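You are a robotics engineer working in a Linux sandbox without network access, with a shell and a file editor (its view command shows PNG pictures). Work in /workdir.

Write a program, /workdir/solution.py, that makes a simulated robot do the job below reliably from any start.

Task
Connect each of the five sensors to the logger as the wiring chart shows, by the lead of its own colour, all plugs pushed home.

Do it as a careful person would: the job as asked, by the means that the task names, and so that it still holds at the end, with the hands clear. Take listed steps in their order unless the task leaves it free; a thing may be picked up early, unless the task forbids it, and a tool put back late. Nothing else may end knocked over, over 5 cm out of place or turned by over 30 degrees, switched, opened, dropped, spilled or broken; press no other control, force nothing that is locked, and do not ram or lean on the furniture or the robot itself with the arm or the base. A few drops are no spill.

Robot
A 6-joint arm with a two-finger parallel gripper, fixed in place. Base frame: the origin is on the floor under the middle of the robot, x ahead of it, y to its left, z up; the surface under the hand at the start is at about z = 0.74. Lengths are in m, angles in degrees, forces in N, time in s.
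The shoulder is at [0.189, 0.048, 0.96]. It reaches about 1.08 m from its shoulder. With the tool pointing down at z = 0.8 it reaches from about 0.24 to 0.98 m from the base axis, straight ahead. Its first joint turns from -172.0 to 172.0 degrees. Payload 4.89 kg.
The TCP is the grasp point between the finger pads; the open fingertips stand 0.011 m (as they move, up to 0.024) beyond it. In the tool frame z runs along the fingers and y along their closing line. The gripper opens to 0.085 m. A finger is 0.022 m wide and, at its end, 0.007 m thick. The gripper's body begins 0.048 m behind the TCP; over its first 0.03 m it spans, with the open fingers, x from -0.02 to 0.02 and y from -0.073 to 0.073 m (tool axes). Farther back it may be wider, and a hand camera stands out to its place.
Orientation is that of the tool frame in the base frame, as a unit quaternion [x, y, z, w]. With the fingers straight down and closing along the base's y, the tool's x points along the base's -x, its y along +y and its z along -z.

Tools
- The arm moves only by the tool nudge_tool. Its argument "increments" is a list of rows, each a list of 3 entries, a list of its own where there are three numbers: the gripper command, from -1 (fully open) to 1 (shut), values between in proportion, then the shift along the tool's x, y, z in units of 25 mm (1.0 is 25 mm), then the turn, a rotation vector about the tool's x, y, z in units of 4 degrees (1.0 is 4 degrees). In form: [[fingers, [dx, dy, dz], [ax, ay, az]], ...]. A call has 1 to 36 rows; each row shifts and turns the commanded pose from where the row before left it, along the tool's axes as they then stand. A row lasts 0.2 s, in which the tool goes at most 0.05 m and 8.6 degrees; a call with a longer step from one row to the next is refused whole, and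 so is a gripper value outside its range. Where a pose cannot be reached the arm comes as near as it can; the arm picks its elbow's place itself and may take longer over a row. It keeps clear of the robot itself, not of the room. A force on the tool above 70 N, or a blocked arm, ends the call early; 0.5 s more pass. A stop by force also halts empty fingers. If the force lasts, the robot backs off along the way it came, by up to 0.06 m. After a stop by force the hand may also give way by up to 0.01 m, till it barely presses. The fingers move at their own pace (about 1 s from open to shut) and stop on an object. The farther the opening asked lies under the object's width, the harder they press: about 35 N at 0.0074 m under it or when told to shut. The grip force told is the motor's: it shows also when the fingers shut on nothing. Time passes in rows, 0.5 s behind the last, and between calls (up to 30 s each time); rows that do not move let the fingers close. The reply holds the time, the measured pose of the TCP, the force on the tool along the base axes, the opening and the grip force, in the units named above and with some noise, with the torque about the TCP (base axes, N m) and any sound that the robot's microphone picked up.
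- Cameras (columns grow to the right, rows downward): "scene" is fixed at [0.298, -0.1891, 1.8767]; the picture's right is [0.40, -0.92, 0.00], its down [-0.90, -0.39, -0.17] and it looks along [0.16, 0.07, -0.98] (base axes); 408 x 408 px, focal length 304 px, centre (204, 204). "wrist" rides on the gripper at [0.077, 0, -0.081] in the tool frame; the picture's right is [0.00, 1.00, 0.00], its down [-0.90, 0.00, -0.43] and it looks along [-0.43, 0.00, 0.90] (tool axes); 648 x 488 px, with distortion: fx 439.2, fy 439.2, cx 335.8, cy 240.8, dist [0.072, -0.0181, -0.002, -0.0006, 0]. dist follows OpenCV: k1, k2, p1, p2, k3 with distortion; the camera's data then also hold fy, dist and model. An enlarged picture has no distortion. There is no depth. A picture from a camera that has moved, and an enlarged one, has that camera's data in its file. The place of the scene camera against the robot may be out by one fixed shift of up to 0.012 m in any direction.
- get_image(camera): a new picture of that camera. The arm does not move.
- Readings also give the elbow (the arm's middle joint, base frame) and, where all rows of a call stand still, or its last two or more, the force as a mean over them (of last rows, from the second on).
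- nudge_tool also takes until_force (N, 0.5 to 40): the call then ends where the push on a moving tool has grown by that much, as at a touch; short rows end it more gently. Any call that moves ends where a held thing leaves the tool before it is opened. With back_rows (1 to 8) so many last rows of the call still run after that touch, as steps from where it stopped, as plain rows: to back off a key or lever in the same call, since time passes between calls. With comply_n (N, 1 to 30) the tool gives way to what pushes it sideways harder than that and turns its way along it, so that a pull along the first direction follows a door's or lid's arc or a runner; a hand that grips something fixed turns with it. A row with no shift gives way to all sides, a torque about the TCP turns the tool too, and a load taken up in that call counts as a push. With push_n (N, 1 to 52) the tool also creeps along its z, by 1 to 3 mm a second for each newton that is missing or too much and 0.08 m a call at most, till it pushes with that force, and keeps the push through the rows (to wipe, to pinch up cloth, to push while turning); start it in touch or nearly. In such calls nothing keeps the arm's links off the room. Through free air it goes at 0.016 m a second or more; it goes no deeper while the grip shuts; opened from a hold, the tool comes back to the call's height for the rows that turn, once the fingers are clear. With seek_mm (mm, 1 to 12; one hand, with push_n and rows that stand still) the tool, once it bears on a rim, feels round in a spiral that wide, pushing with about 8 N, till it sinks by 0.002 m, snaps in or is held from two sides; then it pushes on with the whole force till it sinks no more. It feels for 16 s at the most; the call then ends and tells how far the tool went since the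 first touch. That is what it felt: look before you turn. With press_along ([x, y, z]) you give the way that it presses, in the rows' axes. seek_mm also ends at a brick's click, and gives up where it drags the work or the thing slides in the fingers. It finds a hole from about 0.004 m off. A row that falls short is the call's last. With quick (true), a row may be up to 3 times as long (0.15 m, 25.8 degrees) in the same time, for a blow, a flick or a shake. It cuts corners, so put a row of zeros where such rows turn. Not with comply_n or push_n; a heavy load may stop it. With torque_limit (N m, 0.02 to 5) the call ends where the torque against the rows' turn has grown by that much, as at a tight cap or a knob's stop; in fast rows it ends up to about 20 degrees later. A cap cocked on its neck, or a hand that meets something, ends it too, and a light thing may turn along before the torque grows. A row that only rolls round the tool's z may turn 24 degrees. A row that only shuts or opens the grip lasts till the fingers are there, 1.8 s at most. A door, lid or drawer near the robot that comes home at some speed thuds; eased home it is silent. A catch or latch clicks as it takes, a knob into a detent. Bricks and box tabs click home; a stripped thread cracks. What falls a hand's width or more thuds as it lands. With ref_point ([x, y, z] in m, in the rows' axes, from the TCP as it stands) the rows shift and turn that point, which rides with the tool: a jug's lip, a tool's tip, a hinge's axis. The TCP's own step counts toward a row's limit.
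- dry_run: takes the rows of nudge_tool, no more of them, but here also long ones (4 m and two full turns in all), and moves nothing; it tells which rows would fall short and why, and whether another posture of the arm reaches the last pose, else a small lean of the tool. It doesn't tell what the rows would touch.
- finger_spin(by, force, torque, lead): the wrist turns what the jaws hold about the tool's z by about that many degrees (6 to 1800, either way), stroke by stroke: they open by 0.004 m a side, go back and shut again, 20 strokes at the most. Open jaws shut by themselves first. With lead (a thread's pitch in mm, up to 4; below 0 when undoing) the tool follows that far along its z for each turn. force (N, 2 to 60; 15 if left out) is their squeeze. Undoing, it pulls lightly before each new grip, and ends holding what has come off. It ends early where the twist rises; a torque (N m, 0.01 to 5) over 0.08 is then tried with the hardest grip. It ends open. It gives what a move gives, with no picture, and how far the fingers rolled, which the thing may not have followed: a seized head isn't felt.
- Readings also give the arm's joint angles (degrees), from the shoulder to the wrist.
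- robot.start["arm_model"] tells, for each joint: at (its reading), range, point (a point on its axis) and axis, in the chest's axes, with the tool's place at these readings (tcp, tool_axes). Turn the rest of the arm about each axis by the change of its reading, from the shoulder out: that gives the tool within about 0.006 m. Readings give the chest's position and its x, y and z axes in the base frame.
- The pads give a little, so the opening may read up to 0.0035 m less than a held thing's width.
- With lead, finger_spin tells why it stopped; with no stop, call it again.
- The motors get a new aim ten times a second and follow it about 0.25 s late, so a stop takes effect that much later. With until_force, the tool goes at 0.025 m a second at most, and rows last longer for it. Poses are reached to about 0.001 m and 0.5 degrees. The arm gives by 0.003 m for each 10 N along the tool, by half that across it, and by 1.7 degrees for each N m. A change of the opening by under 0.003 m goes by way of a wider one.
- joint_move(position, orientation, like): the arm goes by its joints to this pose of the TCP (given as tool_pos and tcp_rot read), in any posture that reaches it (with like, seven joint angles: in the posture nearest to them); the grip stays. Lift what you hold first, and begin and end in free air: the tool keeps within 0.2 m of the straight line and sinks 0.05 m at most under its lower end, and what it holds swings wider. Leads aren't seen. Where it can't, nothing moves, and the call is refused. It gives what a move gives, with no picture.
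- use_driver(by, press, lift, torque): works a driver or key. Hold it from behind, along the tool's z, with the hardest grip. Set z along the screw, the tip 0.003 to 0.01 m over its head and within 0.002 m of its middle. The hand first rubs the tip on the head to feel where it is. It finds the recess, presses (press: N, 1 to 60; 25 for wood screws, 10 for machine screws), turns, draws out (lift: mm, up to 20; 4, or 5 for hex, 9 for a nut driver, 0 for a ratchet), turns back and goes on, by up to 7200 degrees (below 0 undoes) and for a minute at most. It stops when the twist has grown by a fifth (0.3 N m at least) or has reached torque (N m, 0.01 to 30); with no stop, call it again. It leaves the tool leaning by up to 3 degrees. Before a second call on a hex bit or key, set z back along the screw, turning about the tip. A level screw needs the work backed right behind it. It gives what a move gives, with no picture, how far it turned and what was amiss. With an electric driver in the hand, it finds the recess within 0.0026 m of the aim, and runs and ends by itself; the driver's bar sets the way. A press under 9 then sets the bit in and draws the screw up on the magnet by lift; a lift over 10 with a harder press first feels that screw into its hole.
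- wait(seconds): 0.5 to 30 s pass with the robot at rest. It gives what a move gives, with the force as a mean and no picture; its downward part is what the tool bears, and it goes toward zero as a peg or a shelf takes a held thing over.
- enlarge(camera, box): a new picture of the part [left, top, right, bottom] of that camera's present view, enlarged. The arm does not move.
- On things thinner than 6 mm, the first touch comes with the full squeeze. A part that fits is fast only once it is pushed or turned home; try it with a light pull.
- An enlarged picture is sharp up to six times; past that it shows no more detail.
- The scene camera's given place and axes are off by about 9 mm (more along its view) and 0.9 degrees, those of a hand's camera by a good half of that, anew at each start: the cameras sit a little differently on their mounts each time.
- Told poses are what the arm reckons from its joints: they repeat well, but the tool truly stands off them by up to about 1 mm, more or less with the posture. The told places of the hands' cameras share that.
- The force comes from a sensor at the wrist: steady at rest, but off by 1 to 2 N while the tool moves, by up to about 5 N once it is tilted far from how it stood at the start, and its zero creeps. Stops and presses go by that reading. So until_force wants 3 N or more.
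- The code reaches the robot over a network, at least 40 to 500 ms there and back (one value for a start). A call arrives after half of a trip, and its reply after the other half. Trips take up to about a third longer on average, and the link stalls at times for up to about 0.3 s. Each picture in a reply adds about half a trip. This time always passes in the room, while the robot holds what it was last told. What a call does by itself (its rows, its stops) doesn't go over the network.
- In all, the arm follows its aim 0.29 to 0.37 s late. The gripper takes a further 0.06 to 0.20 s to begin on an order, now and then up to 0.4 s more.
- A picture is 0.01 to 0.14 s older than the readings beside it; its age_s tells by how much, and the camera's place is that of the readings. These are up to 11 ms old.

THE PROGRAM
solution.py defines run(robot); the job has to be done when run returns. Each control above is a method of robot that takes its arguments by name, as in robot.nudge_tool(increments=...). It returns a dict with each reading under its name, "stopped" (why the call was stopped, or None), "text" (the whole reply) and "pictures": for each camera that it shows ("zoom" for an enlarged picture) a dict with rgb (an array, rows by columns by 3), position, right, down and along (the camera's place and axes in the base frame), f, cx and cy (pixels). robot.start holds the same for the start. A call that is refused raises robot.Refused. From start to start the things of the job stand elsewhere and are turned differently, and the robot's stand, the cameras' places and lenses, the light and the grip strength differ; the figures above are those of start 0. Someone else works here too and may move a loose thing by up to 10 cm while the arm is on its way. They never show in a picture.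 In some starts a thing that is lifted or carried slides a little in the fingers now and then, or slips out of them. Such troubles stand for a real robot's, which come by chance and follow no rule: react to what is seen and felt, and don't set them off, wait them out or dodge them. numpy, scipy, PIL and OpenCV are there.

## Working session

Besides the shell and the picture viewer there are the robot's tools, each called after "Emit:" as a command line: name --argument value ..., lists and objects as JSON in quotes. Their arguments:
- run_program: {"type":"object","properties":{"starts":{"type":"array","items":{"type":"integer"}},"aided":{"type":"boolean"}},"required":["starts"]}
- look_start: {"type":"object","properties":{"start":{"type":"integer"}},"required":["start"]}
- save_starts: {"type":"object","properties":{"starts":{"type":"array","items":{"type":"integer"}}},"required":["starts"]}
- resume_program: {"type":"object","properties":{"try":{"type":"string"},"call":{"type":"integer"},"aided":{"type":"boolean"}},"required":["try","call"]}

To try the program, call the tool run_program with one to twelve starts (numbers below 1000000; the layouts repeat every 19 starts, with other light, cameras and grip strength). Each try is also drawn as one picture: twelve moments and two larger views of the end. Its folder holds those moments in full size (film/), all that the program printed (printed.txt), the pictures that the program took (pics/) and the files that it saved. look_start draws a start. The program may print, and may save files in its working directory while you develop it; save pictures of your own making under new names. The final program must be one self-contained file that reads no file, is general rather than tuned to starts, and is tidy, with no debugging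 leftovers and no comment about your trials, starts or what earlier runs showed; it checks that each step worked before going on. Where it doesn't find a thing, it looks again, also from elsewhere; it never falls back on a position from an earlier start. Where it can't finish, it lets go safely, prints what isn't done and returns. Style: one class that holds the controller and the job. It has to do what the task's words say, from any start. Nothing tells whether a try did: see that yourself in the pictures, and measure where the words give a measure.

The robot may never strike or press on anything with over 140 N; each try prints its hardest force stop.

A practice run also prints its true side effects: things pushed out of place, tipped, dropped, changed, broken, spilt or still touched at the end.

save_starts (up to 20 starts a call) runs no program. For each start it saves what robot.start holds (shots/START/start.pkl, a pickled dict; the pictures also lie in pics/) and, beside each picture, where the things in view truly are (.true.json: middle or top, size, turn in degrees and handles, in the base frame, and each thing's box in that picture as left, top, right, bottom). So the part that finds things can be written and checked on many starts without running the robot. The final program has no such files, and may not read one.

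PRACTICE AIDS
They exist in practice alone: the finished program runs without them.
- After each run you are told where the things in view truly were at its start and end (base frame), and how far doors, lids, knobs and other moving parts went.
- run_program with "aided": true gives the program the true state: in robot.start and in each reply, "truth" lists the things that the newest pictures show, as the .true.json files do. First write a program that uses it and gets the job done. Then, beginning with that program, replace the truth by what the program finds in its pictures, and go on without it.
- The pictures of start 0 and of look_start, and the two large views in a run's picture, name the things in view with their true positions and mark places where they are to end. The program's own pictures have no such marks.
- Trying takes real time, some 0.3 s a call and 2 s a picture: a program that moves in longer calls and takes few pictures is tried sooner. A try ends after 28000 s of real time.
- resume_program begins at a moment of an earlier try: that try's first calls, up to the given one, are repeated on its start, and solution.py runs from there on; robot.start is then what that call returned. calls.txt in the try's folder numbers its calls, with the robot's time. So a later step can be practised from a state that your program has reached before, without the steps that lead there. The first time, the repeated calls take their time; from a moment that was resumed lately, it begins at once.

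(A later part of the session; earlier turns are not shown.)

```bash
cd /workdir && cat src/p5_hands.py
```

```text
    # ---------------------------------------------------------------- taking hold

    def look_over(self, place, heading):
        """A close view of something on the table, along its own direction if that can be had."""
        ends = place + np.array([[-0.028], [0.02]]) * direction(heading)
        for swing, (ahead, height, pitch) in itertools.product((0, 30, -30, 70, -70, 180), (
                (0.01, 0.12, 0), (0.055, 0.13, 0), (-0.04, 0.12, 0), (0.09, 0.15, -8), (-0.05, 0.13, 14),
                (0.01, 0.2, 0), (-0.09, 0.14, 22))):
            hover = np.r_[place[:2], self.table + height] + ahead * direction(heading + swing)
            angles = np.array([self.within_wrist_range(hover, heading + swing), pitch, 0])
            sight = np.linspace(hover + tool_axes(angles) @ self.told_eye, ends, 30)
            if self.clearance(hover, angles, GRIP_OPENING) > 0.015 and distance_to(self.obstacles(), sight).min() > 0.003:
                self.opening = GRIP_OPENING
                self.travel(hover, angles)
                return self.enter(self.look())
        raise Trouble("there is no free place to look from")

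    def crowding(self, place, heading, inner, outer, half_length=0.0125):
        """How much cable lies beside a thing where the fingers go, and whether another plug does."""
        along, across = np.meshgrid(np.arange(-half_length, half_length, 0.001),
                                    np.outer([-1, 1], np.arange(inner, outer, 0.001)))
        places = place + np.stack([along, across, 0 * along], -1) @ turn(heading).T
        taken = (self.map > BARE).astype(np.uint8)
        thick = cv2.morphologyEx(taken, cv2.MORPH_OPEN, disc(0.0052 / MAP_STEP))
        return self.on_map(taken, places).sum(), self.on_map(thick, places).sum() > 6

    def way_down_is_free(self, place, angles, opening):
        return all(self.clearance(place + rise * UP, angles, opening) > 0.005 for rise in (0, 0.03, 0.06))

    def plan_grip(self, plug):
        """The best way to take a plug from above, or None."""
        options = []
        for opening, slide in itertools.product((GRIP_OPENING, 0.025, 0.021), (0, -0.003, 0.003)):
            place = np.r_[plug.place[:2], self.table + fingertip(opening)] + slide * direction(plug.heading)
            angles = np.array([self.within_wrist_range(place, plug.heading), 0, 0])
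            cable, blocked = self.crowding(place, plug.heading, 0.0105, opening / 2 + 0.009)
            across = self.on_map(self.map, (place + np.arange(-0.009, 0.01, 0.001)[:, None] * direction(plug.heading))[None])
            covered = np.sum((across > BARE) & (across != np.median(across))) > 2
            if not blocked and not covered and self.way_down_is_free(place, angles, opening):
                options.append(SimpleNamespace(
                    place=place, angles=angles, opening=opening, rise=0.0045 if cable > 6 else 0.001,
                    cost=2 * (cable > 6) + 60 * (GRIP_OPENING - opening) + 100 * abs(slide) + 5 * (1 - plug.score)))
        return min(options, key=lambda option: option.cost, default=None)

    def take_hold(self, grip):
        """Feel the way down to the table, shut the fingers just above it and give their opening."""
        self.opening = grip.opening
        above, lowest = grip.place + 0.06 * UP, grip.place - 0.004 * UP
        if self.way_is_free([(above, grip.angles)], 0.01):
            self.follow([(above, grip.angles)], speed=0.15, rest=2)
        else:
            self.travel(above, grip.angles)
        if self.follow([(grip.place + 0.006 * UP, grip.angles)], speed=0.025, until_force=4):
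            self.follow([(lowest, grip.angles)], speed=0.008, rest=0, until_force=4)
        height = self.aim[2] - grip.place[2]
        if height > 0.0065:
            raise Trouble("the fingers met something on their way down")
        self.shift(max(0.0008, grip.rise - max(height, 0) * (height > 0.002)) * UP, speed=0.02)
        self.set_opening(0.0)
        self.holding = True
        return self.reading["opening"]

    def let_go(self):
        """Open the fingers a little and lift them clear."""
        self.set_opening(max(RELEASE_OPENING, self.reading["opening"]))
        self.holding = False
        self.shift(max(0.12 + self.table - self.aim[2], 0.01) * UP, speed=0.15)

    def put_down(self):
        """Lay what the fingers hold on the table, away from the devices."""
        if self.aim[2] > self.table + 0.035 and self.reading["opening"] > 0.0005:
            spot = self.parking_spot(self.aim, None)
            if spot is not None:
                self.travel(spot + 0.06 * UP, self.angles * [1, 0, 0])
            self.shift((self.table + fingertip(0.014) + 0.003 - self.aim[2]) * UP, speed=0.025, until_force=4)
        self.let_go()

    def held_plug(self, colour):
        """Where the plug sits in the fingers, seen in an enlarged picture; and that picture."""
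        tool, axes = self.measured_pose()
        hand = axes * [-1, 1, -1]
        nominal = tool + hand @ [0, 0, -0.018]
        middle = project(self.camera(self.wide), self.wide_spot)
        view = self.look(np.r_[middle - [165, 124], middle + [165, 124]])
        tinted = tint(view.rgb, colour)
        guesses = np.array([np.r_[nominal + along * hand[:, 0], self.angles[:2]] for along in np.arange(-12, 13) / 1000])
        guess = guesses[plug_scores(view, tinted, guesses, 0.0015).argmax()]
        fits = [fit_plug(view, tinted, guess + [0, 0, 0, 0, pitch], [0.003, 0.001, 0.003, 2, 6]) for pitch in (-14, 0, 14)]
        plug = max(fits, key=lambda fit: fit.fine - 0.001 * abs(fit.pitch - self.angles[1]))
        if plug.score < 0.35:
            raise Trouble("no plug is seen in the fingers")
        plug.offset = (plug.place - tool) @ hand
        plug.tilt = np.array([wrap(plug.heading - self.angles[0]), plug.pitch - self.angles[1], 0])
        return plug, view

    def pick(self, colour, plug):
        """Look again from close by, then take the plug and lift it a little. False if it cannot be got at."""
        for _ in range(3):
            view = self.look_over(plug.place, plug.heading)
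            seen = self.loose_plugs(view, colour)
            if not seen:
                raise Trouble("the plug is not where it was seen")
            before, plug = plug, min(seen, key=lambda other: np.linalg.norm(other.place - plug.place))
            if np.linalg.norm(plug.place - before.place) < 0.015 and abs(wrap(plug.heading - before.heading)) < 20:
                break
        grip = self.plan_grip(plug)
        if grip is None:
            return False
        if not 0.0115 < self.take_hold(grip) < 0.016:
            raise Trouble("the fingers did not shut on the plug alone")
        self.move_held([(self.aim + 0.04 * UP, self.angles)], speed=0.08)
        self.held_plug(colour)
        return True

    def move_held(self, poses, speed=0.12):
        """Carry in short stretches, and stop if the load is lost or the cable catches."""
        width, calm = self.reading["opening"], self.force()
        for place, angles in poses:
            count = int(np.linalg.norm(place - self.aim) / 0.12) + 1
            for stop in np.linspace(np.r_[self.aim, self.angles], np.r_[place, angles], count + 1)[1:]:
                arrived = self.follow([(stop[:3], stop[3:])], speed=speed, rest=0)
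                if self.reading["opening"] < 0.6 * width:
                    raise Trouble("the lead slipped out of the fingers")
                if not arrived or np.linalg.norm(self.force() - calm) > 7:
                    raise Trouble("the lead caught on something")

    # ---------------------------------------------------------------- drawing a lead into the open

    def parking_spot(self, start, colour, least=0.0):
        """A free place well within reach to which a plug can slide from `start`, or None."""
        back, left = np.reshape(np.meshgrid(np.arange(-0.12, 0.13, 0.02), np.arange(-0.46, 0.47, 0.02)), (2, -1))
        spots, bodies = self.spot(back, left), self.obstacles()
        others = (self.map > BARE) & (self.map != (COLOURS.index(colour) if colour else UNSEEN))
        room = self.on_map(ndimage.distance_transform_edt(~others).astype(np.float32), spots[None])[0] * MAP_STEP
        way = np.linalg.norm((spots - start)[:, :2], axis=1)
        slide = np.linspace(np.r_[start[:2], self.table + 0.01], spots + 0.01 * UP, 24)
        scrape = distance_to(bodies, slide)
        fit = (distance_to(bodies, spots + 0.04 * UP) > 0.075) & (way >= least)
        fit &= np.linalg.norm((spots - self.shoulder)[:, :2], axis=1) < 0.87
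        for name, socket in self.sockets.items():
            if name in self.seated and name in (colour, self.ports.get(colour)):
                fit &= np.linalg.norm(spots - socket.place, axis=1) < 0.4
        cost = way - 3 * np.minimum(room, 0.04) + (scrape.min(0) < np.minimum(0.012, scrape[0] - 0.002))
        return spots[fit][cost[fit].argmin()] if fit.any() else None

    def cable_points(self, colour):
        """Places where the lead's cable lies by itself, with its heading there."""
        cells = self.cells(colour)
        rows, columns = np.nonzero(cells)
        places = self.grid[rows, columns]
        taken = self.map > BARE
        found = []
        for row, column in zip(rows, columns):
            centre = self.grid[row, column]
            if any(np.linalg.norm(centre - place) < 0.008 for place, _ in found[-60:]):
                continue
            near = places[np.linalg.norm(places - centre, axis=1) < 0.013]
            _, sizes, ways = np.linalg.svd(near - near.mean(0), full_matrices=False)
            if len(near) < 20 or sizes[0] / np.sqrt(len(near)) < 0.006 or sizes[1] / np.sqrt(len(near)) > 0.0021:
                continue
            window = np.s_[max(row - 14, 0):row + 15, max(column - 14, 0):column + 15]
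            offsets = (self.grid[window][taken[window]] - near.mean(0)) @ ways.T
            if np.sum((np.abs(offsets[:, 0]) < 0.014) & (np.abs(offsets[:, 1]) > 0.006)) < 3:
                found.append((near.mean(0), heading_of(ways[0])))
        return found

    def plan_pinch(self, place, heading):
        """A way to pinch a cable; the hand leans where it could not reach otherwise. None if there is none."""
        outward = heading_of(place - self.shoulder)
        along = outward + (heading - outward + 90) % 180 - 90
        leaning = along + np.clip(outward - along, -35, 35)
        for cost, (yaw, pitch) in enumerate(((along, 0), (along + 180, 0), (leaning, 14), (leaning, 28))):
            angles = np.array([self.within_wrist_range(place, yaw), pitch, 0])
            pad = turn(*angles) @ [-0.008 * (pitch > 0), 0, -fingertip(CABLE_OPENING)]
            tcp = np.r_[place[:2], self.table + 0.003 * np.sin(np.radians(pitch))] - pad
            if self.way_down_is_free(tcp, angles, CABLE_OPENING):
                return SimpleNamespace(place=tcp, angles=angles, opening=CABLE_OPENING, rise=0.0008, cost=0.02 * cost)
        return None

    def best_pinch(self, colour, near):
        anchors = [self.sockets[name].place for name in (colour, self.ports[colour]) if name in self.seated]
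        options = []
        for place, heading in sorted(self.cable_points(colour), key=lambda point: np.linalg.norm(point[0] - near)):
            grip = self.plan_pinch(place, heading)
            if grip and all(np.linalg.norm(place - anchor) > 0.14 for anchor in anchors):
                options.append((grip.cost + np.linalg.norm(place - near), place, heading, grip))
            if len(options) > 12:
                break
        if not options:
            raise Trouble("the cable cannot be got at")
        return min(options, key=lambda option: option[0])[1:]

    def tug(self, colour, end):
        """Pinch the cable near an end that cannot be taken where it is, and draw that end into the open."""
        place, heading, grip = self.best_pinch(colour, end)
        self.look_over(place, grip.angles[0])
        place, heading, grip = self.best_pinch(colour, place)
        spot = self.parking_spot(end, colour, 0.06)
        if spot is None:
            raise Trouble("there is no free place for the lead")
        if not 0.0005 < self.take_hold(grip) < 0.008:
            raise Trouble("the fingers missed the cable")
        for share, rise in itertools.product((1, 0.7, 0.4), (0.025, 0.06, 0.11)):
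            goal = self.aim + share * (spot - end) * [1, 1, 0]
            goal -= min(0, self.back_and_left(goal)[0] + 0.17) * self.devices[0].axes[:, 0]
            way = [(self.aim + rise * UP, self.angles), (goal + rise * UP, self.angles), (goal + 0.004 * UP, self.angles)]
            if self.clearance(goal, self.angles, RELEASE_OPENING) > 0.01 and self.way_is_free(way, 0.01):
                self.move_held(way, speed=0.1)
                self.let_go()
                return spot
        raise Trouble("there is no free way for the lead")

    # ---------------------------------------------------------------- plugging in

    def carry(self, socket):
        """Bring the held plug round the end of the devices to the front of a socket."""
        (back, left), (_, lane) = self.back_and_left(self.aim), self.back_and_left(socket.place)
        facing = np.array([self.within_wrist_range(socket.place, socket.heading), 0, 0])
        spots = [(back, left), (-0.11, lane), (-0.055, lane)]
        if back > -0.05:
            outside = np.sign(left) * max(abs(left), 0.31)
            spots[1:1] = [(min(back, 0.11), outside), (-0.1, np.sign(left) * 0.31)]
        way_so_far = np.cumsum(np.linalg.norm(np.diff(spots, axis=0, prepend=[spots[0]]), axis=1))
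        shares = np.minimum(way_so_far / max(way_so_far[-2], 0.01), 1)
        for height, early in itertools.product((0.1, 0.14, 0.2), (0, 1)):
            way = [(self.spot(*spot, height), self.angles + max(share, early * (share > 0)) * (facing - self.angles))
                   for spot, share in zip(spots, shares)]
            way[-1] = (self.spot(*spots[-1], 0.1), facing)
            if self.way_is_free(way, 0.022):
                self.move_held(way + [(socket.place + socket.axes @ [-0.046, 0, 0.018], facing)])
                return
        raise Trouble("there is no free way for the plug")

    def line_up(self, colour, socket):
        """Set the plug's tip, as the camera sees it, straight before the hole; give the TCP's place at its mouth."""
        self.follow([(self.aim, self.angles)], rest=1)
        plug, view = self.held_plug(colour)
        if abs(plug.tilt[1]) > 28 or plug.offset[0] < -0.0065:
            raise Trouble("the plug sits badly in the fingers")
        hole = self.find_hole(view, socket.place, socket.axes, 0.004)
        tilt = plug.tilt * (np.abs(plug.tilt) > [2, 4, 0])
        angles = np.array([self.within_wrist_range(socket.place, socket.heading), 0, 0]) - tilt
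        tip = plug.offset + PLUG_TIP * direction(*plug.tilt[:2])
        mouth = (socket.place if hole is None else hole) - turn(*angles) @ tip
        self.follow([(mouth - 0.008 * socket.axes[:, 0], angles)], speed=0.04, rest=2)
        return mouth

    def insert(self, colour, socket):
        """Push the held plug home and try it with a light pull."""
        inward = socket.axes[:, 0]
        mouth = self.line_up(colour, socket)
        calm, self.sounds = self.force(), ""

        def go(depth):
            self.shift((depth - (self.aim - mouth) @ inward) * inward, speed=0.02, rest=2, pressing=True)
            return (self.measured_pose()[0] - mouth) @ inward, (calm - self.force()) @ inward

        depth, push = go(0.005)
        if push > 9 and "snap" not in self.sounds:
            self.seek(inward)
        depth, push = go(PIN_LENGTH + 0.005)
        while push < 24 and not ("snap" in self.sounds and push > 12):
            depth, push = go((self.aim - mouth) @ inward + 0.002)
            if depth > PIN_LENGTH + 0.008:
                break
        _, push = go(depth - 0.0018)
        if push < -2.5 and "pop" not in self.sounds and ("snap" in self.sounds or depth > PIN_LENGTH - 0.0015):
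            go(depth + 0.001)
            return True
        go(-0.016)
        return False

    def seek(self, inward):
        """Let the arm feel round for the hole that the tip has missed."""
        self.take_measured_pose()
        self.reading = self.robot.nudge_tool(increments=[self.row()] * 2, push_n=16, seek_mm=5,
                                             press_along=[float(value) for value in inward @ self.aim_axes])
        self.sounds += str(self.reading.get("heard") or "")
        self.take_measured_pose()
        self.aim = self.aim + 0.00033 * np.linalg.norm(self.force()) * inward

    def seated_body(self, socket):
        return solid(socket.place + corners((-0.046, -0.008, -0.008), (0, 0.008, 0.008)) @ socket.axes.T)
```

```bash
cd /workdir && cat src/dev.py src/devcfg.py; cat tmp/lg.sh; ls runs | tail -30; ls runs/012_start0 | head -20
```

```text
# ---- development harness (not part of the final program)
import pickle as _pk, time as _time, traceback as _tb
_LOG = []
def _fmt(x, depth=0):
    if isinstance(x, np.ndarray):
        return np.array2string(x, precision=4, suppress_small=True, max_line_width=400).replace('\n', '') if x.size <= 16 else f'<{x.shape}>'
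    if isinstance(x, (float, np.floating)): return f'{x:.4g}'
    if isinstance(x, SimpleNamespace):
        if hasattr(x, 'rgb'): return f'<view {getattr(x,"index","")}>'
        return '{' + ' '.join(f'{k}={_fmt(v, depth+1)}' for k, v in vars(x).items() if k not in ('axes', 'solids', 'shapes', 'tool_axes'))[:500] + '}' if depth < 3 else '{..}'
    if isinstance(x, (list, tuple)): return '[' + ', '.join(_fmt(v, depth+1) for v in x[:12]) + ']'
    if isinstance(x, dict): return '{' + ', '.join(f'{k}:{_fmt(v, depth+1)}' for k, v in x.items()) + '}'
    return str(x)
def log(*a):
    line = ' '.join(_fmt(x) for x in a); _LOG.append(line)
    with open(_LOGNAME, 'a') as f: f.write(line + '\n')
_LOGNAME = 'log.txt'
class _Rec:
    def __init__(s, robot):
        s._r = robot; s.start = robot.start; s.Refused = robot.Refused; s.calls = []; s.pics = 0
        s.calls.append(('start', {}, s._strip(robot.start)))
    def _strip(s, rep):
        d = {k: v for k, v in rep.items() if k != 'pictures'}
        d['pictures'] = {c: {k: v for k, v in p.items() if k != 'rgb'} for c, p in rep.get('pictures', {}).items()}
        return d
    def __getattr__(s, name):
        def call(**kw):
            rep = getattr(s._r, name)(**kw)
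            s.calls.append((name, kw, s._strip(rep)))
            n = len(s.calls) - 1
            if name in ('get_image', 'enlarge'):
                s.pics += 1; log(f'    #{n} {name} pic{s.pics}')
            else:
                extra = [l for l in rep['text'].split('\n') if l.split(':')[0] not in ('time_s','tool_pos','tcp_rot','force','mean force','wrist_torque','opening','gripper_force','joint angles','elbow','chest position','chest axes',"joints allow a turn about the tool's z of")]
                log(f'    #{n} {name}', len(kw.get('increments', [])), {k: v for k, v in kw.items() if k != 'increments'} or '', 't', rep.get('time_s'), np.array(rep.get('tool_pos', 0)), 'F', np.array(rep.get('mean force', rep.get('force', 0))), 'op', rep.get('opening'), rep.get('gripper_force'), ' | '.join(extra)[:260])
            return rep
        return call
    def dump(s):
        _pk.dump(s.calls, open('rec.pkl', 'wb'))
_QUIET = set('measured_pose take_measured_pose force row follow shift set_opening bearing within_wrist_range arm_spheres obstacles clearance way_is_free travel camera mounted viewpoint views_from device hole_map find_hole on_chart look look_at find_row'.split()) | set(globals().get('_MORE_QUIET', ()))
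def _trace():
    import inspect
    for name, fn in list(vars(Wiring).items()):
        if not inspect.isfunction(fn) or name.startswith('_') or name in _QUIET or inspect.isgeneratorfunction(fn): continue
        def make(name, fn):
            def wrapped(self, *a, **k):
                n = len(_LOG); loud = name in _LOUD
                if loud: log('>', name, list(a), k or '')
                t = _time.process_time()
                try: out = fn(self, *a, **k)
                except Trouble as e:
                    log('!', name, 'Trouble:', e); raise
                if out is not None or not loud: log('<', name, '' if loud else _fmt(list(a))[:120], '=', _fmt(out)[:900], f'({_time.process_time()-t:.1f}s)')
                return out
            return wrapped
        setattr(Wiring, name, make(name, fn))
    look = Wiring.look
    def look2(self, *a, **k):
        v = look(self, *a, **k); v.index = getattr(self.robot, 'pics', 0); return v
    Wiring.look = look2
_LOUD = set(globals().get('_LOUD', ()))
_trace()
def run(robot):
    rec = _Rec(robot)
    try: dev_main(rec)
    except Exception:
        log(_tb.format_exc()); raise
    finally: rec.dump()

_MORE_QUIET = 'spot back_and_left on_map enter cells crowding way_down_is_free plan_pinch cable_points open_ends seated_body stand_chart read_rows find_sensors port_numbers table_views look_over move_held'.split()
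_LOUD = ('locate_devices', 'measure_sockets', 'read_chart', 'connect_one_end', 'pick', 'tug', 'carry', 'insert', 'recover', 'seek', 'inspect')
#!/bin/bash
# lg.sh run  -> digest of log
grep -v '^    #' /workdir/runs/$1/log.txt | grep -v '^< \(search\|plan_grip\|take_hold\|let_go\|parking\|start_map\|line_up\)' | sed -e 's/<view \([0-9]*\)>/v\1/g' -e 's/place=//g; s/heading=/h/g; s/pitch=/p/g; s/score=/s/g' | cut -c1-${2:-170}
006_start28
007_start18
008_start21
008_start26
008_start30
008_start34
008_start35
008_start37
009_start0
010_start0
010_start1
010_start2
010_start3
010_start4
010_start5
010_start6
010_start7
010_start8
010_start9
011_start10
011_start11
011_start12
011_start13
011_start14
011_start15
011_start16
011_start17
011_start18
012_start0
012_start13
calls.txt
film
film.png
log.txt
pics
printed.txt
rec.pkl
solution.py
state.pkl
```

```bash
cd /workdir && cat tmp/st.py tmp/inh.py tmp/m.py; wc -l runs/012_start0/log.txt
```

```text
import sys,glob,pickle,numpy as np,cv2
sys.path.insert(0,'/workdir/tmp')
import replay
from m import mont
np.set_printoptions(precision=4,suppress=True,linewidth=200)
m=replay.module(sorted(glob.glob('/workdir/src/p*.py')))
def load(n):
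    state,views=pickle.load(open(glob.glob(f'/workdir/runs/01[01]_start{n}/state.pkl')[0],'rb'))
    class R: start=None
    s=pickle.load(open(f'/workdir/shots/{n}/start.pkl','rb'))
    R.start=s
    j=m.Wiring(R); vars(j).update(state)
    for v in views: v.rgb=v.rgb.astype(np.float32)
    return j,views
def bgr(rgb): return (np.clip(rgb,0,1)*255).astype(np.uint8)[...,::-1].copy()
from st import *
import os
def job_of(run):
    r=replay.Replay('/workdir/runs/'+run); j=m.Wiring(r)
    f='/workdir/runs/'+run+'/state.pkl'
    if os.path.exists(f): vars(j).update(pickle.load(open(f,'rb'))[0])
    else:
        j.locate_devices(); j.feel_table(); j.measure_sockets(); j.ports=j.read_chart()
        pickle.dump(({k:v for k,v in vars(j).items() if k not in('robot','reading','wide')},[]),open(f,'wb'))
    return j,r
def at(j,r,k):
    """put the job at the state just before call k"""
    r.k=k-1; i=k-1
    while 'tool_pos' not in r.calls[i][2]: i-=1
    j.reading=r.calls[i][2]; j.take_measured_pose()
def things(rep):
    T=rep.get('truth') or []
    return T['things'] if isinstance(T,dict) else T
def draw(v,p,col=(255,0,255),im=None):
    if im is None: im=bgr(np.clip(v.rgb,0,1)**0.75)
    pts,_=m.plug_outline(v.eye,np.r_[p.place,p.heading,p.pitch][None])
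    for q in m.project(v,pts[0]): cv2.circle(im,(int(q[0]*16),int(q[1]*16)),24,col,-1,cv2.LINE_AA,4)
    return im
if __name__=='__main__':
  ims=[]
  for run in sys.argv[1:]:
    j,r=job_of(run); E=[]
    for k,(name,kw,rep) in enumerate(r.calls):
        if name!='enlarge': continue
        at(j,r,k); tool,ax=j.measured_pose(); hand=ax*[-1,1,-1]
        pl=[t for t in things(rep) if t['name'].endswith('plug') and np.linalg.norm(np.array(t['centre'])-tool)<0.032]
        if not pl: continue
        t=pl[0]
        try: p,v=j.held_plug(t['name'].split()[0])
        except m.Trouble as e: print(run,k,e); continue
        c=np.array(t['centre']); true=(c-tool)@hand
        mid=p.offset+0.004*m.direction(*p.tilt[:2])
        e=np.r_[(mid-true)*1000,p.pitch-(t['tilt']-90),p.tilt[1]]
        E.append(e)
        if abs(e[0])>2.2 or abs(e[2])>1.8 or abs(e[3])>4.5 or p.score<0.8:
            print(run,k,t['name'],'true',(true*1000).round(1),t['tilt'],t['foot_top_z'],'err',e.round(1),round(p.score,2)); ims.append(draw(v,p)[:,170:480])
    print(run,len(E),'mean',np.median(E,0).round(2),'sd',np.std(E,0).round(2))
  if ims: mont(ims[:10],5,'m.jpg')
import sys,cv2,numpy as np
def mont(ims,cols,name,scale=1.0):
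    if scale!=1: ims=[cv2.resize(i,None,fx=scale,fy=scale,interpolation=cv2.INTER_AREA if scale<1 else cv2.INTER_CUBIC) for i in ims]
    h=max(i.shape[0] for i in ims); w=max(i.shape[1] for i in ims)
    rows=(len(ims)+cols-1)//cols
    M=np.zeros((rows*h,cols*w,3),np.uint8)
    for k,i in enumerate(ims):
        M[k//cols*h:k//cols*h+i.shape[0],k%cols*w:k%cols*w+i.shape[1]]=i
    cv2.imwrite(name,M)
if __name__=='__main__':
    cols=int(sys.argv[1]); sc=float(sys.argv[2])
    ims=[]
    for f in sys.argv[3:]:
        im=cv2.imread(f); cv2.putText(im,f.split('/')[-1][:-4],(5,20),0,0.6/min(sc,1)*0.8,(0,255,255),2 if sc<0.7 else 1); ims.append(im)
    mont(ims,cols,'tmp/m.jpg',sc)
940 runs/012_start0/log.txt
```

```bash
cd /workdir && tmp/lg.sh 012_start0 150 | sed -n 12,260p | grep -v '^< \(loose_plugs\|plan\)' | head -200
```

```text
< best_pinch [orange, [ 0.5529 -0.3834  0.7477]] = [[ 0.5011 -0.396   0.7433], -9.218, {[ 0.5011 -0.396   0.7641] angles=[-9.2181  0.      0.    ] ope
< best_pinch [orange, [ 0.5011 -0.396   0.7433]] = [[ 0.5044 -0.3979  0.7433], -7.514, {[ 0.5044 -0.3979  0.7641] angles=[-7.5137  0.      0.    ] ope
< tug  = [ 0.4611 -0.3573  0.7403] (0.6s)
> connect_one_end [orange] 
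> pick [orange, {[ 0.4916 -0.3687  0.748 ] h-21 p1.374 s0.9239}] 
! take_hold Trouble: the fingers met something on their way down
! pick Trouble: the fingers met something on their way down
! connect_one_end Trouble: the fingers met something on their way down
> recover [] 
> connect_one_end [orange] 
> pick [orange, {[ 0.492  -0.3687  0.7479] h-20.9 p0.8033 s0.9168}] 
! pick Trouble: the fingers did not shut on the plug alone
! connect_one_end Trouble: the fingers did not shut on the plug alone
> recover [] 
< put_down [] = None (0.0s)
> connect_one_end [orange] 
> pick [orange, {[ 0.49   -0.3664  0.7478] h-22.28 p0.7431 s0.8513}] 
! take_hold Trouble: the fingers met something on their way down
! pick Trouble: the fingers met something on their way down
! connect_one_end Trouble: the fingers met something on their way down
> recover [] 
> connect_one_end [orange] 
> pick [orange, {[ 0.4904 -0.3657  0.7478] h-22.45 p0.7426 s0.8661}] 
! take_hold Trouble: the fingers met something on their way down
! pick Trouble: the fingers met something on their way down
! connect_one_end Trouble: the fingers met something on their way down
> recover [] 
> connect_one_end [orange] 
> pick [orange, {[ 0.4902 -0.3645  0.7478] h-22.92 p0.8828 s0.8716}] 
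! take_hold Trouble: the fingers met something on their way down
! pick Trouble: the fingers met something on their way down
! connect_one_end Trouble: the fingers met something on their way down
> recover [] 
> connect_one_end [orange] 
> pick [orange, {[ 0.4903 -0.3639  0.7479] h-22.74 p0.8147 s0.8675}] 
! take_hold Trouble: the fingers met something on their way down
! pick Trouble: the fingers met something on their way down
! connect_one_end Trouble: the fingers met something on their way down
> recover [] 
> connect_one_end [orange] 
> pick [orange, {[ 0.4899 -0.3631  0.7479] h-22.73 p0.617 s0.8709}] 
! take_hold Trouble: the fingers met something on their way down
! pick Trouble: the fingers met something on their way down
! connect_one_end Trouble: the fingers met something on their way down
> recover [] 
> connect_one_end [red] 
> pick [red, {[0.7694 0.1343 0.7474] h17.08 p0.6734 s0.9894}] 
< held_plug [red] = [{[0.7712 0.1322 0.7841] h17.35 p1.87 s0.9632 offset=[ 0.0009 -0.0007 -0.0198] tilt=[-0.144   1.7919  0.    ]}, v34] (0.1s)
< pick  = True (0.4s)
> carry [{[0.5392 0.117  0.789 ] h0.2901}] 
> insert [red, {[0.5392 0.117  0.789 ] h0.2901}] 
< held_plug [red] = [{[0.4945 0.1158 0.7873] h0.1676 p2.109 s0.9695 offset=[ 0.0009 -0.0008 -0.0199] tilt=[-0.1224  2.1091  0.    ]}, v35] (0.1s)
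< insert  = True (0.1s)
> connect_one_end [red] 
> pick [red, {[0.5304 0.2139 0.7473] h66.74 p0.5766 s0.9972}] 
< held_plug [red] = [{[0.5308 0.2148 0.7839] h66.82 p2.276 s0.9776 offset=[ 0.0009 -0.0006 -0.0202] tilt=[0.0793 2.2129 0.    ]}, v38] (0.1s)
< pick  = True (0.3s)
> carry [{[ 0.5398 -0.1841  0.7882] h0.2093}] 
> insert [red, {[ 0.5398 -0.1841  0.7882] h0.2093}] 
< held_plug [red] = [{[ 0.4946 -0.1852  0.7864] h0.2197 p1.87 s0.9711 offset=[ 0.0011 -0.0009 -0.0197] tilt=[0.0104 1.8697 0.    ]}, v39] (0.1s)
< insert  = False (0.1s)
> insert [red, {[ 0.5398 -0.1841  0.7882] h0.2093}] 
< held_plug [red] = [{[ 0.4935 -0.1845  0.7861] h-0.1008 p1.771 s0.971 offset=[ 0.0008 -0.001  -0.0198] tilt=[-0.3101  1.7706  0.    ]}, v40] (0.1s)
< insert  = False (0.1s)
> insert [red, {[ 0.5398 -0.1841  0.7882] h0.2093}] 
< held_plug [red] = [{[ 0.4943 -0.1841  0.7862] h-0.1713 p1.856 s0.9713 offset=[ 0.001  -0.0008 -0.0197] tilt=[-0.3806  1.8563  0.    ]}, v41] (0.1s)
< insert  = False (0.1s)
! connect_one_end Trouble: the plug would not go in
> recover [] 
< put_down [] = None (0.0s)
> connect_one_end [red] 
> tug [red, [ 0.4854 -0.1336  0.7473]] 
< best_pinch [red, [ 0.4854 -0.1336  0.7473]] = [[ 0.4828 -0.0915  0.7433], -66.03, {[ 0.4828 -0.0915  0.7641] angles=[-66.0259   0.       0.    ] ope
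< best_pinch [red, [ 0.4828 -0.0915  0.7433]] = [[ 0.4706 -0.0807  0.7433], -42.62, {[ 0.4706 -0.0807  0.7641] angles=[-42.619   0.      0.   ] openin
< tug  = [ 0.4597 -0.0773  0.7403] (0.4s)
> connect_one_end [red] 
> pick [red, {[ 0.4847 -0.03    0.7473] h-16.24 p0.1546 s0.9893}] 
< held_plug [red] = [{[ 0.4857 -0.0323  0.7844] h-16.53 p2.177 s0.9348 offset=[ 0.0012 -0.0011 -0.0197] tilt=[-0.4345  2.2902  0.    ]}, v46] (0.1s)
< pick  = True (0.3s)
> carry [{[ 0.5398 -0.1841  0.7882] h0.2093}] 
> insert [red, {[ 0.5398 -0.1841  0.7882] h0.2093}] 
< held_plug [red] = [{[ 0.4944 -0.1848  0.788 ] h-0.4149 p1.803 s0.9437 offset=[ 0.0008 -0.0006 -0.0189] tilt=[-0.6242  1.8031  0.    ]}, v47] (0.1s)
< insert  = False (0.1s)
> insert [red, {[ 0.5398 -0.1841  0.7882] h0.2093}] 
< held_plug [red] = [{[ 0.4943 -0.1844  0.7861] h-0.1018 p1.572 s0.9455 offset=[ 0.0005 -0.0006 -0.0188] tilt=[-0.3111  1.5718  0.    ]}, v48] (0.1s)
< insert  = True (0.1s)
> connect_one_end [green] 
> pick [green, {[ 0.7692 -0.5243  0.7471] h-7.499 p-0.3647 s0.9354}] 
< held_plug [green] = [{[ 0.7713 -0.5269  0.7832] h-7.556 p2.254 s0.9807 offset=[ 0.0012 -0.0009 -0.0205] tilt=[0.0113 2.3686 0.    ]}, v51] (0.1s)
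< pick  = True (0.3s)
> carry [{[ 0.5403 -0.3021  0.7878] h0.2093}] 
> insert [green, {[ 0.5403 -0.3021  0.7878] h0.2093}] 
< held_plug [green] = [{[ 0.4952 -0.3029  0.7853] h0.1606 p2.287 s0.9614 offset=[ 0.0013 -0.0006 -0.0207] tilt=[-0.0487  2.2867  0.    ]}, v52] (0.1s)
< insert  = True (0.1s)
> connect_one_end [green] 
> pick [green, {[ 0.6789 -0.4792  0.7472] h-12.28 p0.8451 s0.9238}] 
! take_hold Trouble: the fingers met something on their way down
! pick Trouble: the fingers met something on their way down
! connect_one_end Trouble: the fingers met something on their way down
> recover [] 
> connect_one_end [green] 
> pick [green, {[ 0.6793 -0.4796  0.7473] h-12.04 p0.4041 s0.8652}] 
! take_hold Trouble: the fingers met something on their way down
! pick Trouble: the fingers met something on their way down
! connect_one_end Trouble: the fingers met something on their way down
> recover [] 
> connect_one_end [green] 
> pick [green, {[ 0.6796 -0.4795  0.7472] h-12.07 p0.4701 s0.9058}] 
! pick Trouble: the fingers did not shut on the plug alone
! connect_one_end Trouble: the fingers did not shut on the plug alone
> recover [] 
< put_down [] = None (0.0s)
> connect_one_end [green] 
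> pick [green, {[ 0.679  -0.477   0.7472] h-15.7 p0.6933 s0.923}] 
! take_hold Trouble: the fingers met something on their way down
! pick Trouble: the fingers met something on their way down
! connect_one_end Trouble: the fingers met something on their way down
> recover [] 
> connect_one_end [green] 
> pick [green, {[ 0.679  -0.4769  0.7472] h-14.9 p0.7253 s0.9136}] 
! pick Trouble: the fingers did not shut on the plug alone
! connect_one_end Trouble: the fingers did not shut on the plug alone
> recover [] 
< put_down [] = None (0.0s)
> connect_one_end [green] 
> pick [green, {[ 0.6796 -0.4745  0.7472] h-15.29 p0.626 s0.9313}] 
! take_hold Trouble: the fingers met something on their way down
! pick Trouble: the fingers met something on their way down
! connect_one_end Trouble: the fingers met something on their way down
> recover [] 
> connect_one_end [green] 
> pick [green, {[ 0.6796 -0.4737  0.7472] h-14.03 p0.5958 s0.9165}] 
! pick Trouble: the fingers did not shut on the plug alone
! connect_one_end Trouble: the fingers did not shut on the plug alone
> recover [] 
< put_down [] = None (0.0s)
> connect_one_end [blue] 
> pick [blue, {[ 0.5404 -0.5927  0.7473] h-53.74 p0.4543 s0.9815}] 
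< held_plug [blue] = [{[ 0.5392 -0.5928  0.7852] h-52.66 p2.169 s0.8794 offset=[-0.0007 -0.0003 -0.0191] tilt=[1.2412 2.1688 0.    ]}, v69] (0.1s)
< pick  = True (0.3s)
> carry [{[ 0.5397 -0.1448  0.7884] h0.2093}] 
> insert [blue, {[ 0.5397 -0.1448  0.7884] h0.2093}] 
< held_plug [blue] = [{[ 0.4942 -0.1458  0.7872] h0.06923 p2.552 s0.9681 offset=[ 0.0001 -0.0008 -0.0195] tilt=[-0.1401  2.552   0.    ]}, v70] (0.1s)
< insert  = True (0.1s)
> connect_one_end [blue] 
> tug [blue, [ 0.5949 -0.4714  0.7474]] 
< best_pinch [blue, [ 0.5949 -0.4714  0.7474]] = [[ 0.4614 -0.2544  0.7433], 72.52, {[ 0.4614 -0.2544  0.7641] angles=[-107.4814    0.        0.    ] 
< best_pinch [blue, [ 0.4614 -0.2544  0.7433]] = [[ 0.4527 -0.2569  0.7433], -100.6, {[ 0.4527 -0.2569  0.7641] angles=[-100.5757    0.        0.    ]
! tug Trouble: the fingers missed the cable
! connect_one_end Trouble: the fingers missed the cable
> recover [] 
< put_down [] = None (0.0s)
> connect_one_end [blue] 
> tug [blue, [ 0.5946 -0.4707  0.7474]] 
< best_pinch [blue, [ 0.5946 -0.4707  0.7474]] = [[ 0.5601 -0.4332  0.7433], -48.75, {[ 0.5601 -0.4332  0.7641] angles=[-48.7483   0.       0.    ] op
< best_pinch [blue, [ 0.5601 -0.4332  0.7433]] = [[ 0.5591 -0.435   0.7433], -48.73, {[ 0.5591 -0.435   0.7641] angles=[-48.7293   0.       0.    ] op
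< tug  = [ 0.642  -0.5164  0.7403] (0.4s)
> connect_one_end [blue] 
> tug [blue, [ 0.628  -0.5212  0.7474]] 
< best_pinch [blue, [ 0.628  -0.5212  0.7474]] = [[ 0.4637 -0.2635  0.7433], 70.25, {[ 0.4642 -0.2654  0.766 ] angles=[-74.753  14.      0.   ] openin
< best_pinch [blue, [ 0.4637 -0.2635  0.7433]] = [[ 0.4713 -0.2632  0.7433], -91.92, {[ 0.4724 -0.2649  0.766 ] angles=[-56.9203  14.       0.    ] op
! tug Trouble: the lead caught on something
! connect_one_end Trouble: the lead caught on something
> recover [] 
< put_down [] = None (0.0s)
> connect_one_end [blue] 
> tug [blue, [ 0.6136 -0.5026  0.7475]] 
< best_pinch [blue, [ 0.6136 -0.5026  0.7475]] = [[ 0.471  -0.2712  0.7433], -93.25, {[ 0.4721 -0.2728  0.766 ] angles=[-58.2458  14.       0.    ] op
< best_pinch [blue, [ 0.471  -0.2712  0.7433]] = [[ 0.4283 -0.2461  0.7433], 56.61, {[ 0.4283 -0.2461  0.7641] angles=[-123.3877    0.        0.    ] 
< tug  = [ 0.5621 -0.5368  0.7403] (0.4s)
> connect_one_end [blue] 
> tug [blue, [ 0.5993 -0.4843  0.7475]] 
< best_pinch [blue, [ 0.5993 -0.4843  0.7475]] = [[ 0.4049 -0.331   0.7433], 66.51, {[ 0.4049 -0.331   0.7641] angles=[-113.4883    0.        0.    ] 
< best_pinch [blue, [ 0.4049 -0.331   0.7433]] = [[ 0.3696 -0.3268  0.7433], 62.56, {[ 0.3696 -0.3268  0.7641] angles=[-117.4444    0.        0.    ] 
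< tug  = [ 0.6618 -0.4763  0.7403] (0.5s)
> connect_one_end [blue] 
> tug [blue, [ 0.5942 -0.4789  0.7473]] 
< best_pinch [blue, [ 0.5942 -0.4789  0.7473]] = [[ 0.5516 -0.4437  0.7433], -37.88, {[ 0.5516 -0.4437  0.7641] angles=[-37.8824   0.       0.    ] op
< best_pinch [blue, [ 0.5516 -0.4437  0.7433]] = [[ 0.5462 -0.4414  0.7433], -38.26, {[ 0.5462 -0.4414  0.7641] angles=[-38.2611   0.       0.    ] op
< tug  = [ 0.642  -0.5164  0.7403] (0.5s)
> connect_one_end [blue] 
> tug [blue, [ 0.6316 -0.5256  0.7474]] 
< best_pinch [blue, [ 0.6316 -0.5256  0.7474]] = [[ 0.6004 -0.4822  0.7433], -51.51, {[ 0.6004 -0.4822  0.7641] angles=[-51.5134   0.       0.    ] op
< best_pinch [blue, [ 0.6004 -0.4822  0.7433]] = [[ 0.5969 -0.4809  0.7433], -45.88, {[ 0.5969 -0.4809  0.7641] angles=[-45.8803   0.       0.    ] op
< tug  = [ 0.562  -0.5168  0.7403] (0.5s)
> connect_one_end [yellow] 
> pick [yellow, {[0.7291 0.3014 0.7477] h-2.685 p2.771 s0.9465}] 
< held_plug [yellow] = [{[0.73   0.2992 0.7857] h-2.32 p1.608 s0.9581 offset=[ 0.0011 -0.0005 -0.0187] tilt=[0.315  1.6107 0.    ]}, v87] (0.1s)
< pick  = True (0.4s)
> carry [{[0.5397 0.0297 0.7885] h0.2901}] 
> insert [yellow, {[0.5397 0.0297 0.7885] h0.2901}] 
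< held_plug [yellow] = [{[0.4947 0.0287 0.7879] h-0.03517 p1.436 s0.9637 offset=[ 0.0009 -0.0009 -0.019 ] tilt=[-0.3252  1.4358  0.    ]}, v88] (0.1s)
< insert  = True (0.1s)
> connect_one_end [yellow] 
> pick [yellow, {[0.562  0.2988 0.7477] h30.37 p1.01 s0.9761}] 
< held_plug [yellow] = [{[0.5622 0.2976 0.7852] h30.61 p2.034 s0.9685 offset=[ 0.0005 -0.0007 -0.0192] tilt=[0.2265 2.064  0.    ]}, v91] (0.1s)
< pick  = True (0.3s)
> carry [{[ 0.5401 -0.2628  0.7879] h0.2093}] 
> insert [yellow, {[ 0.5401 -0.2628  0.7879] h0.2093}] 
```

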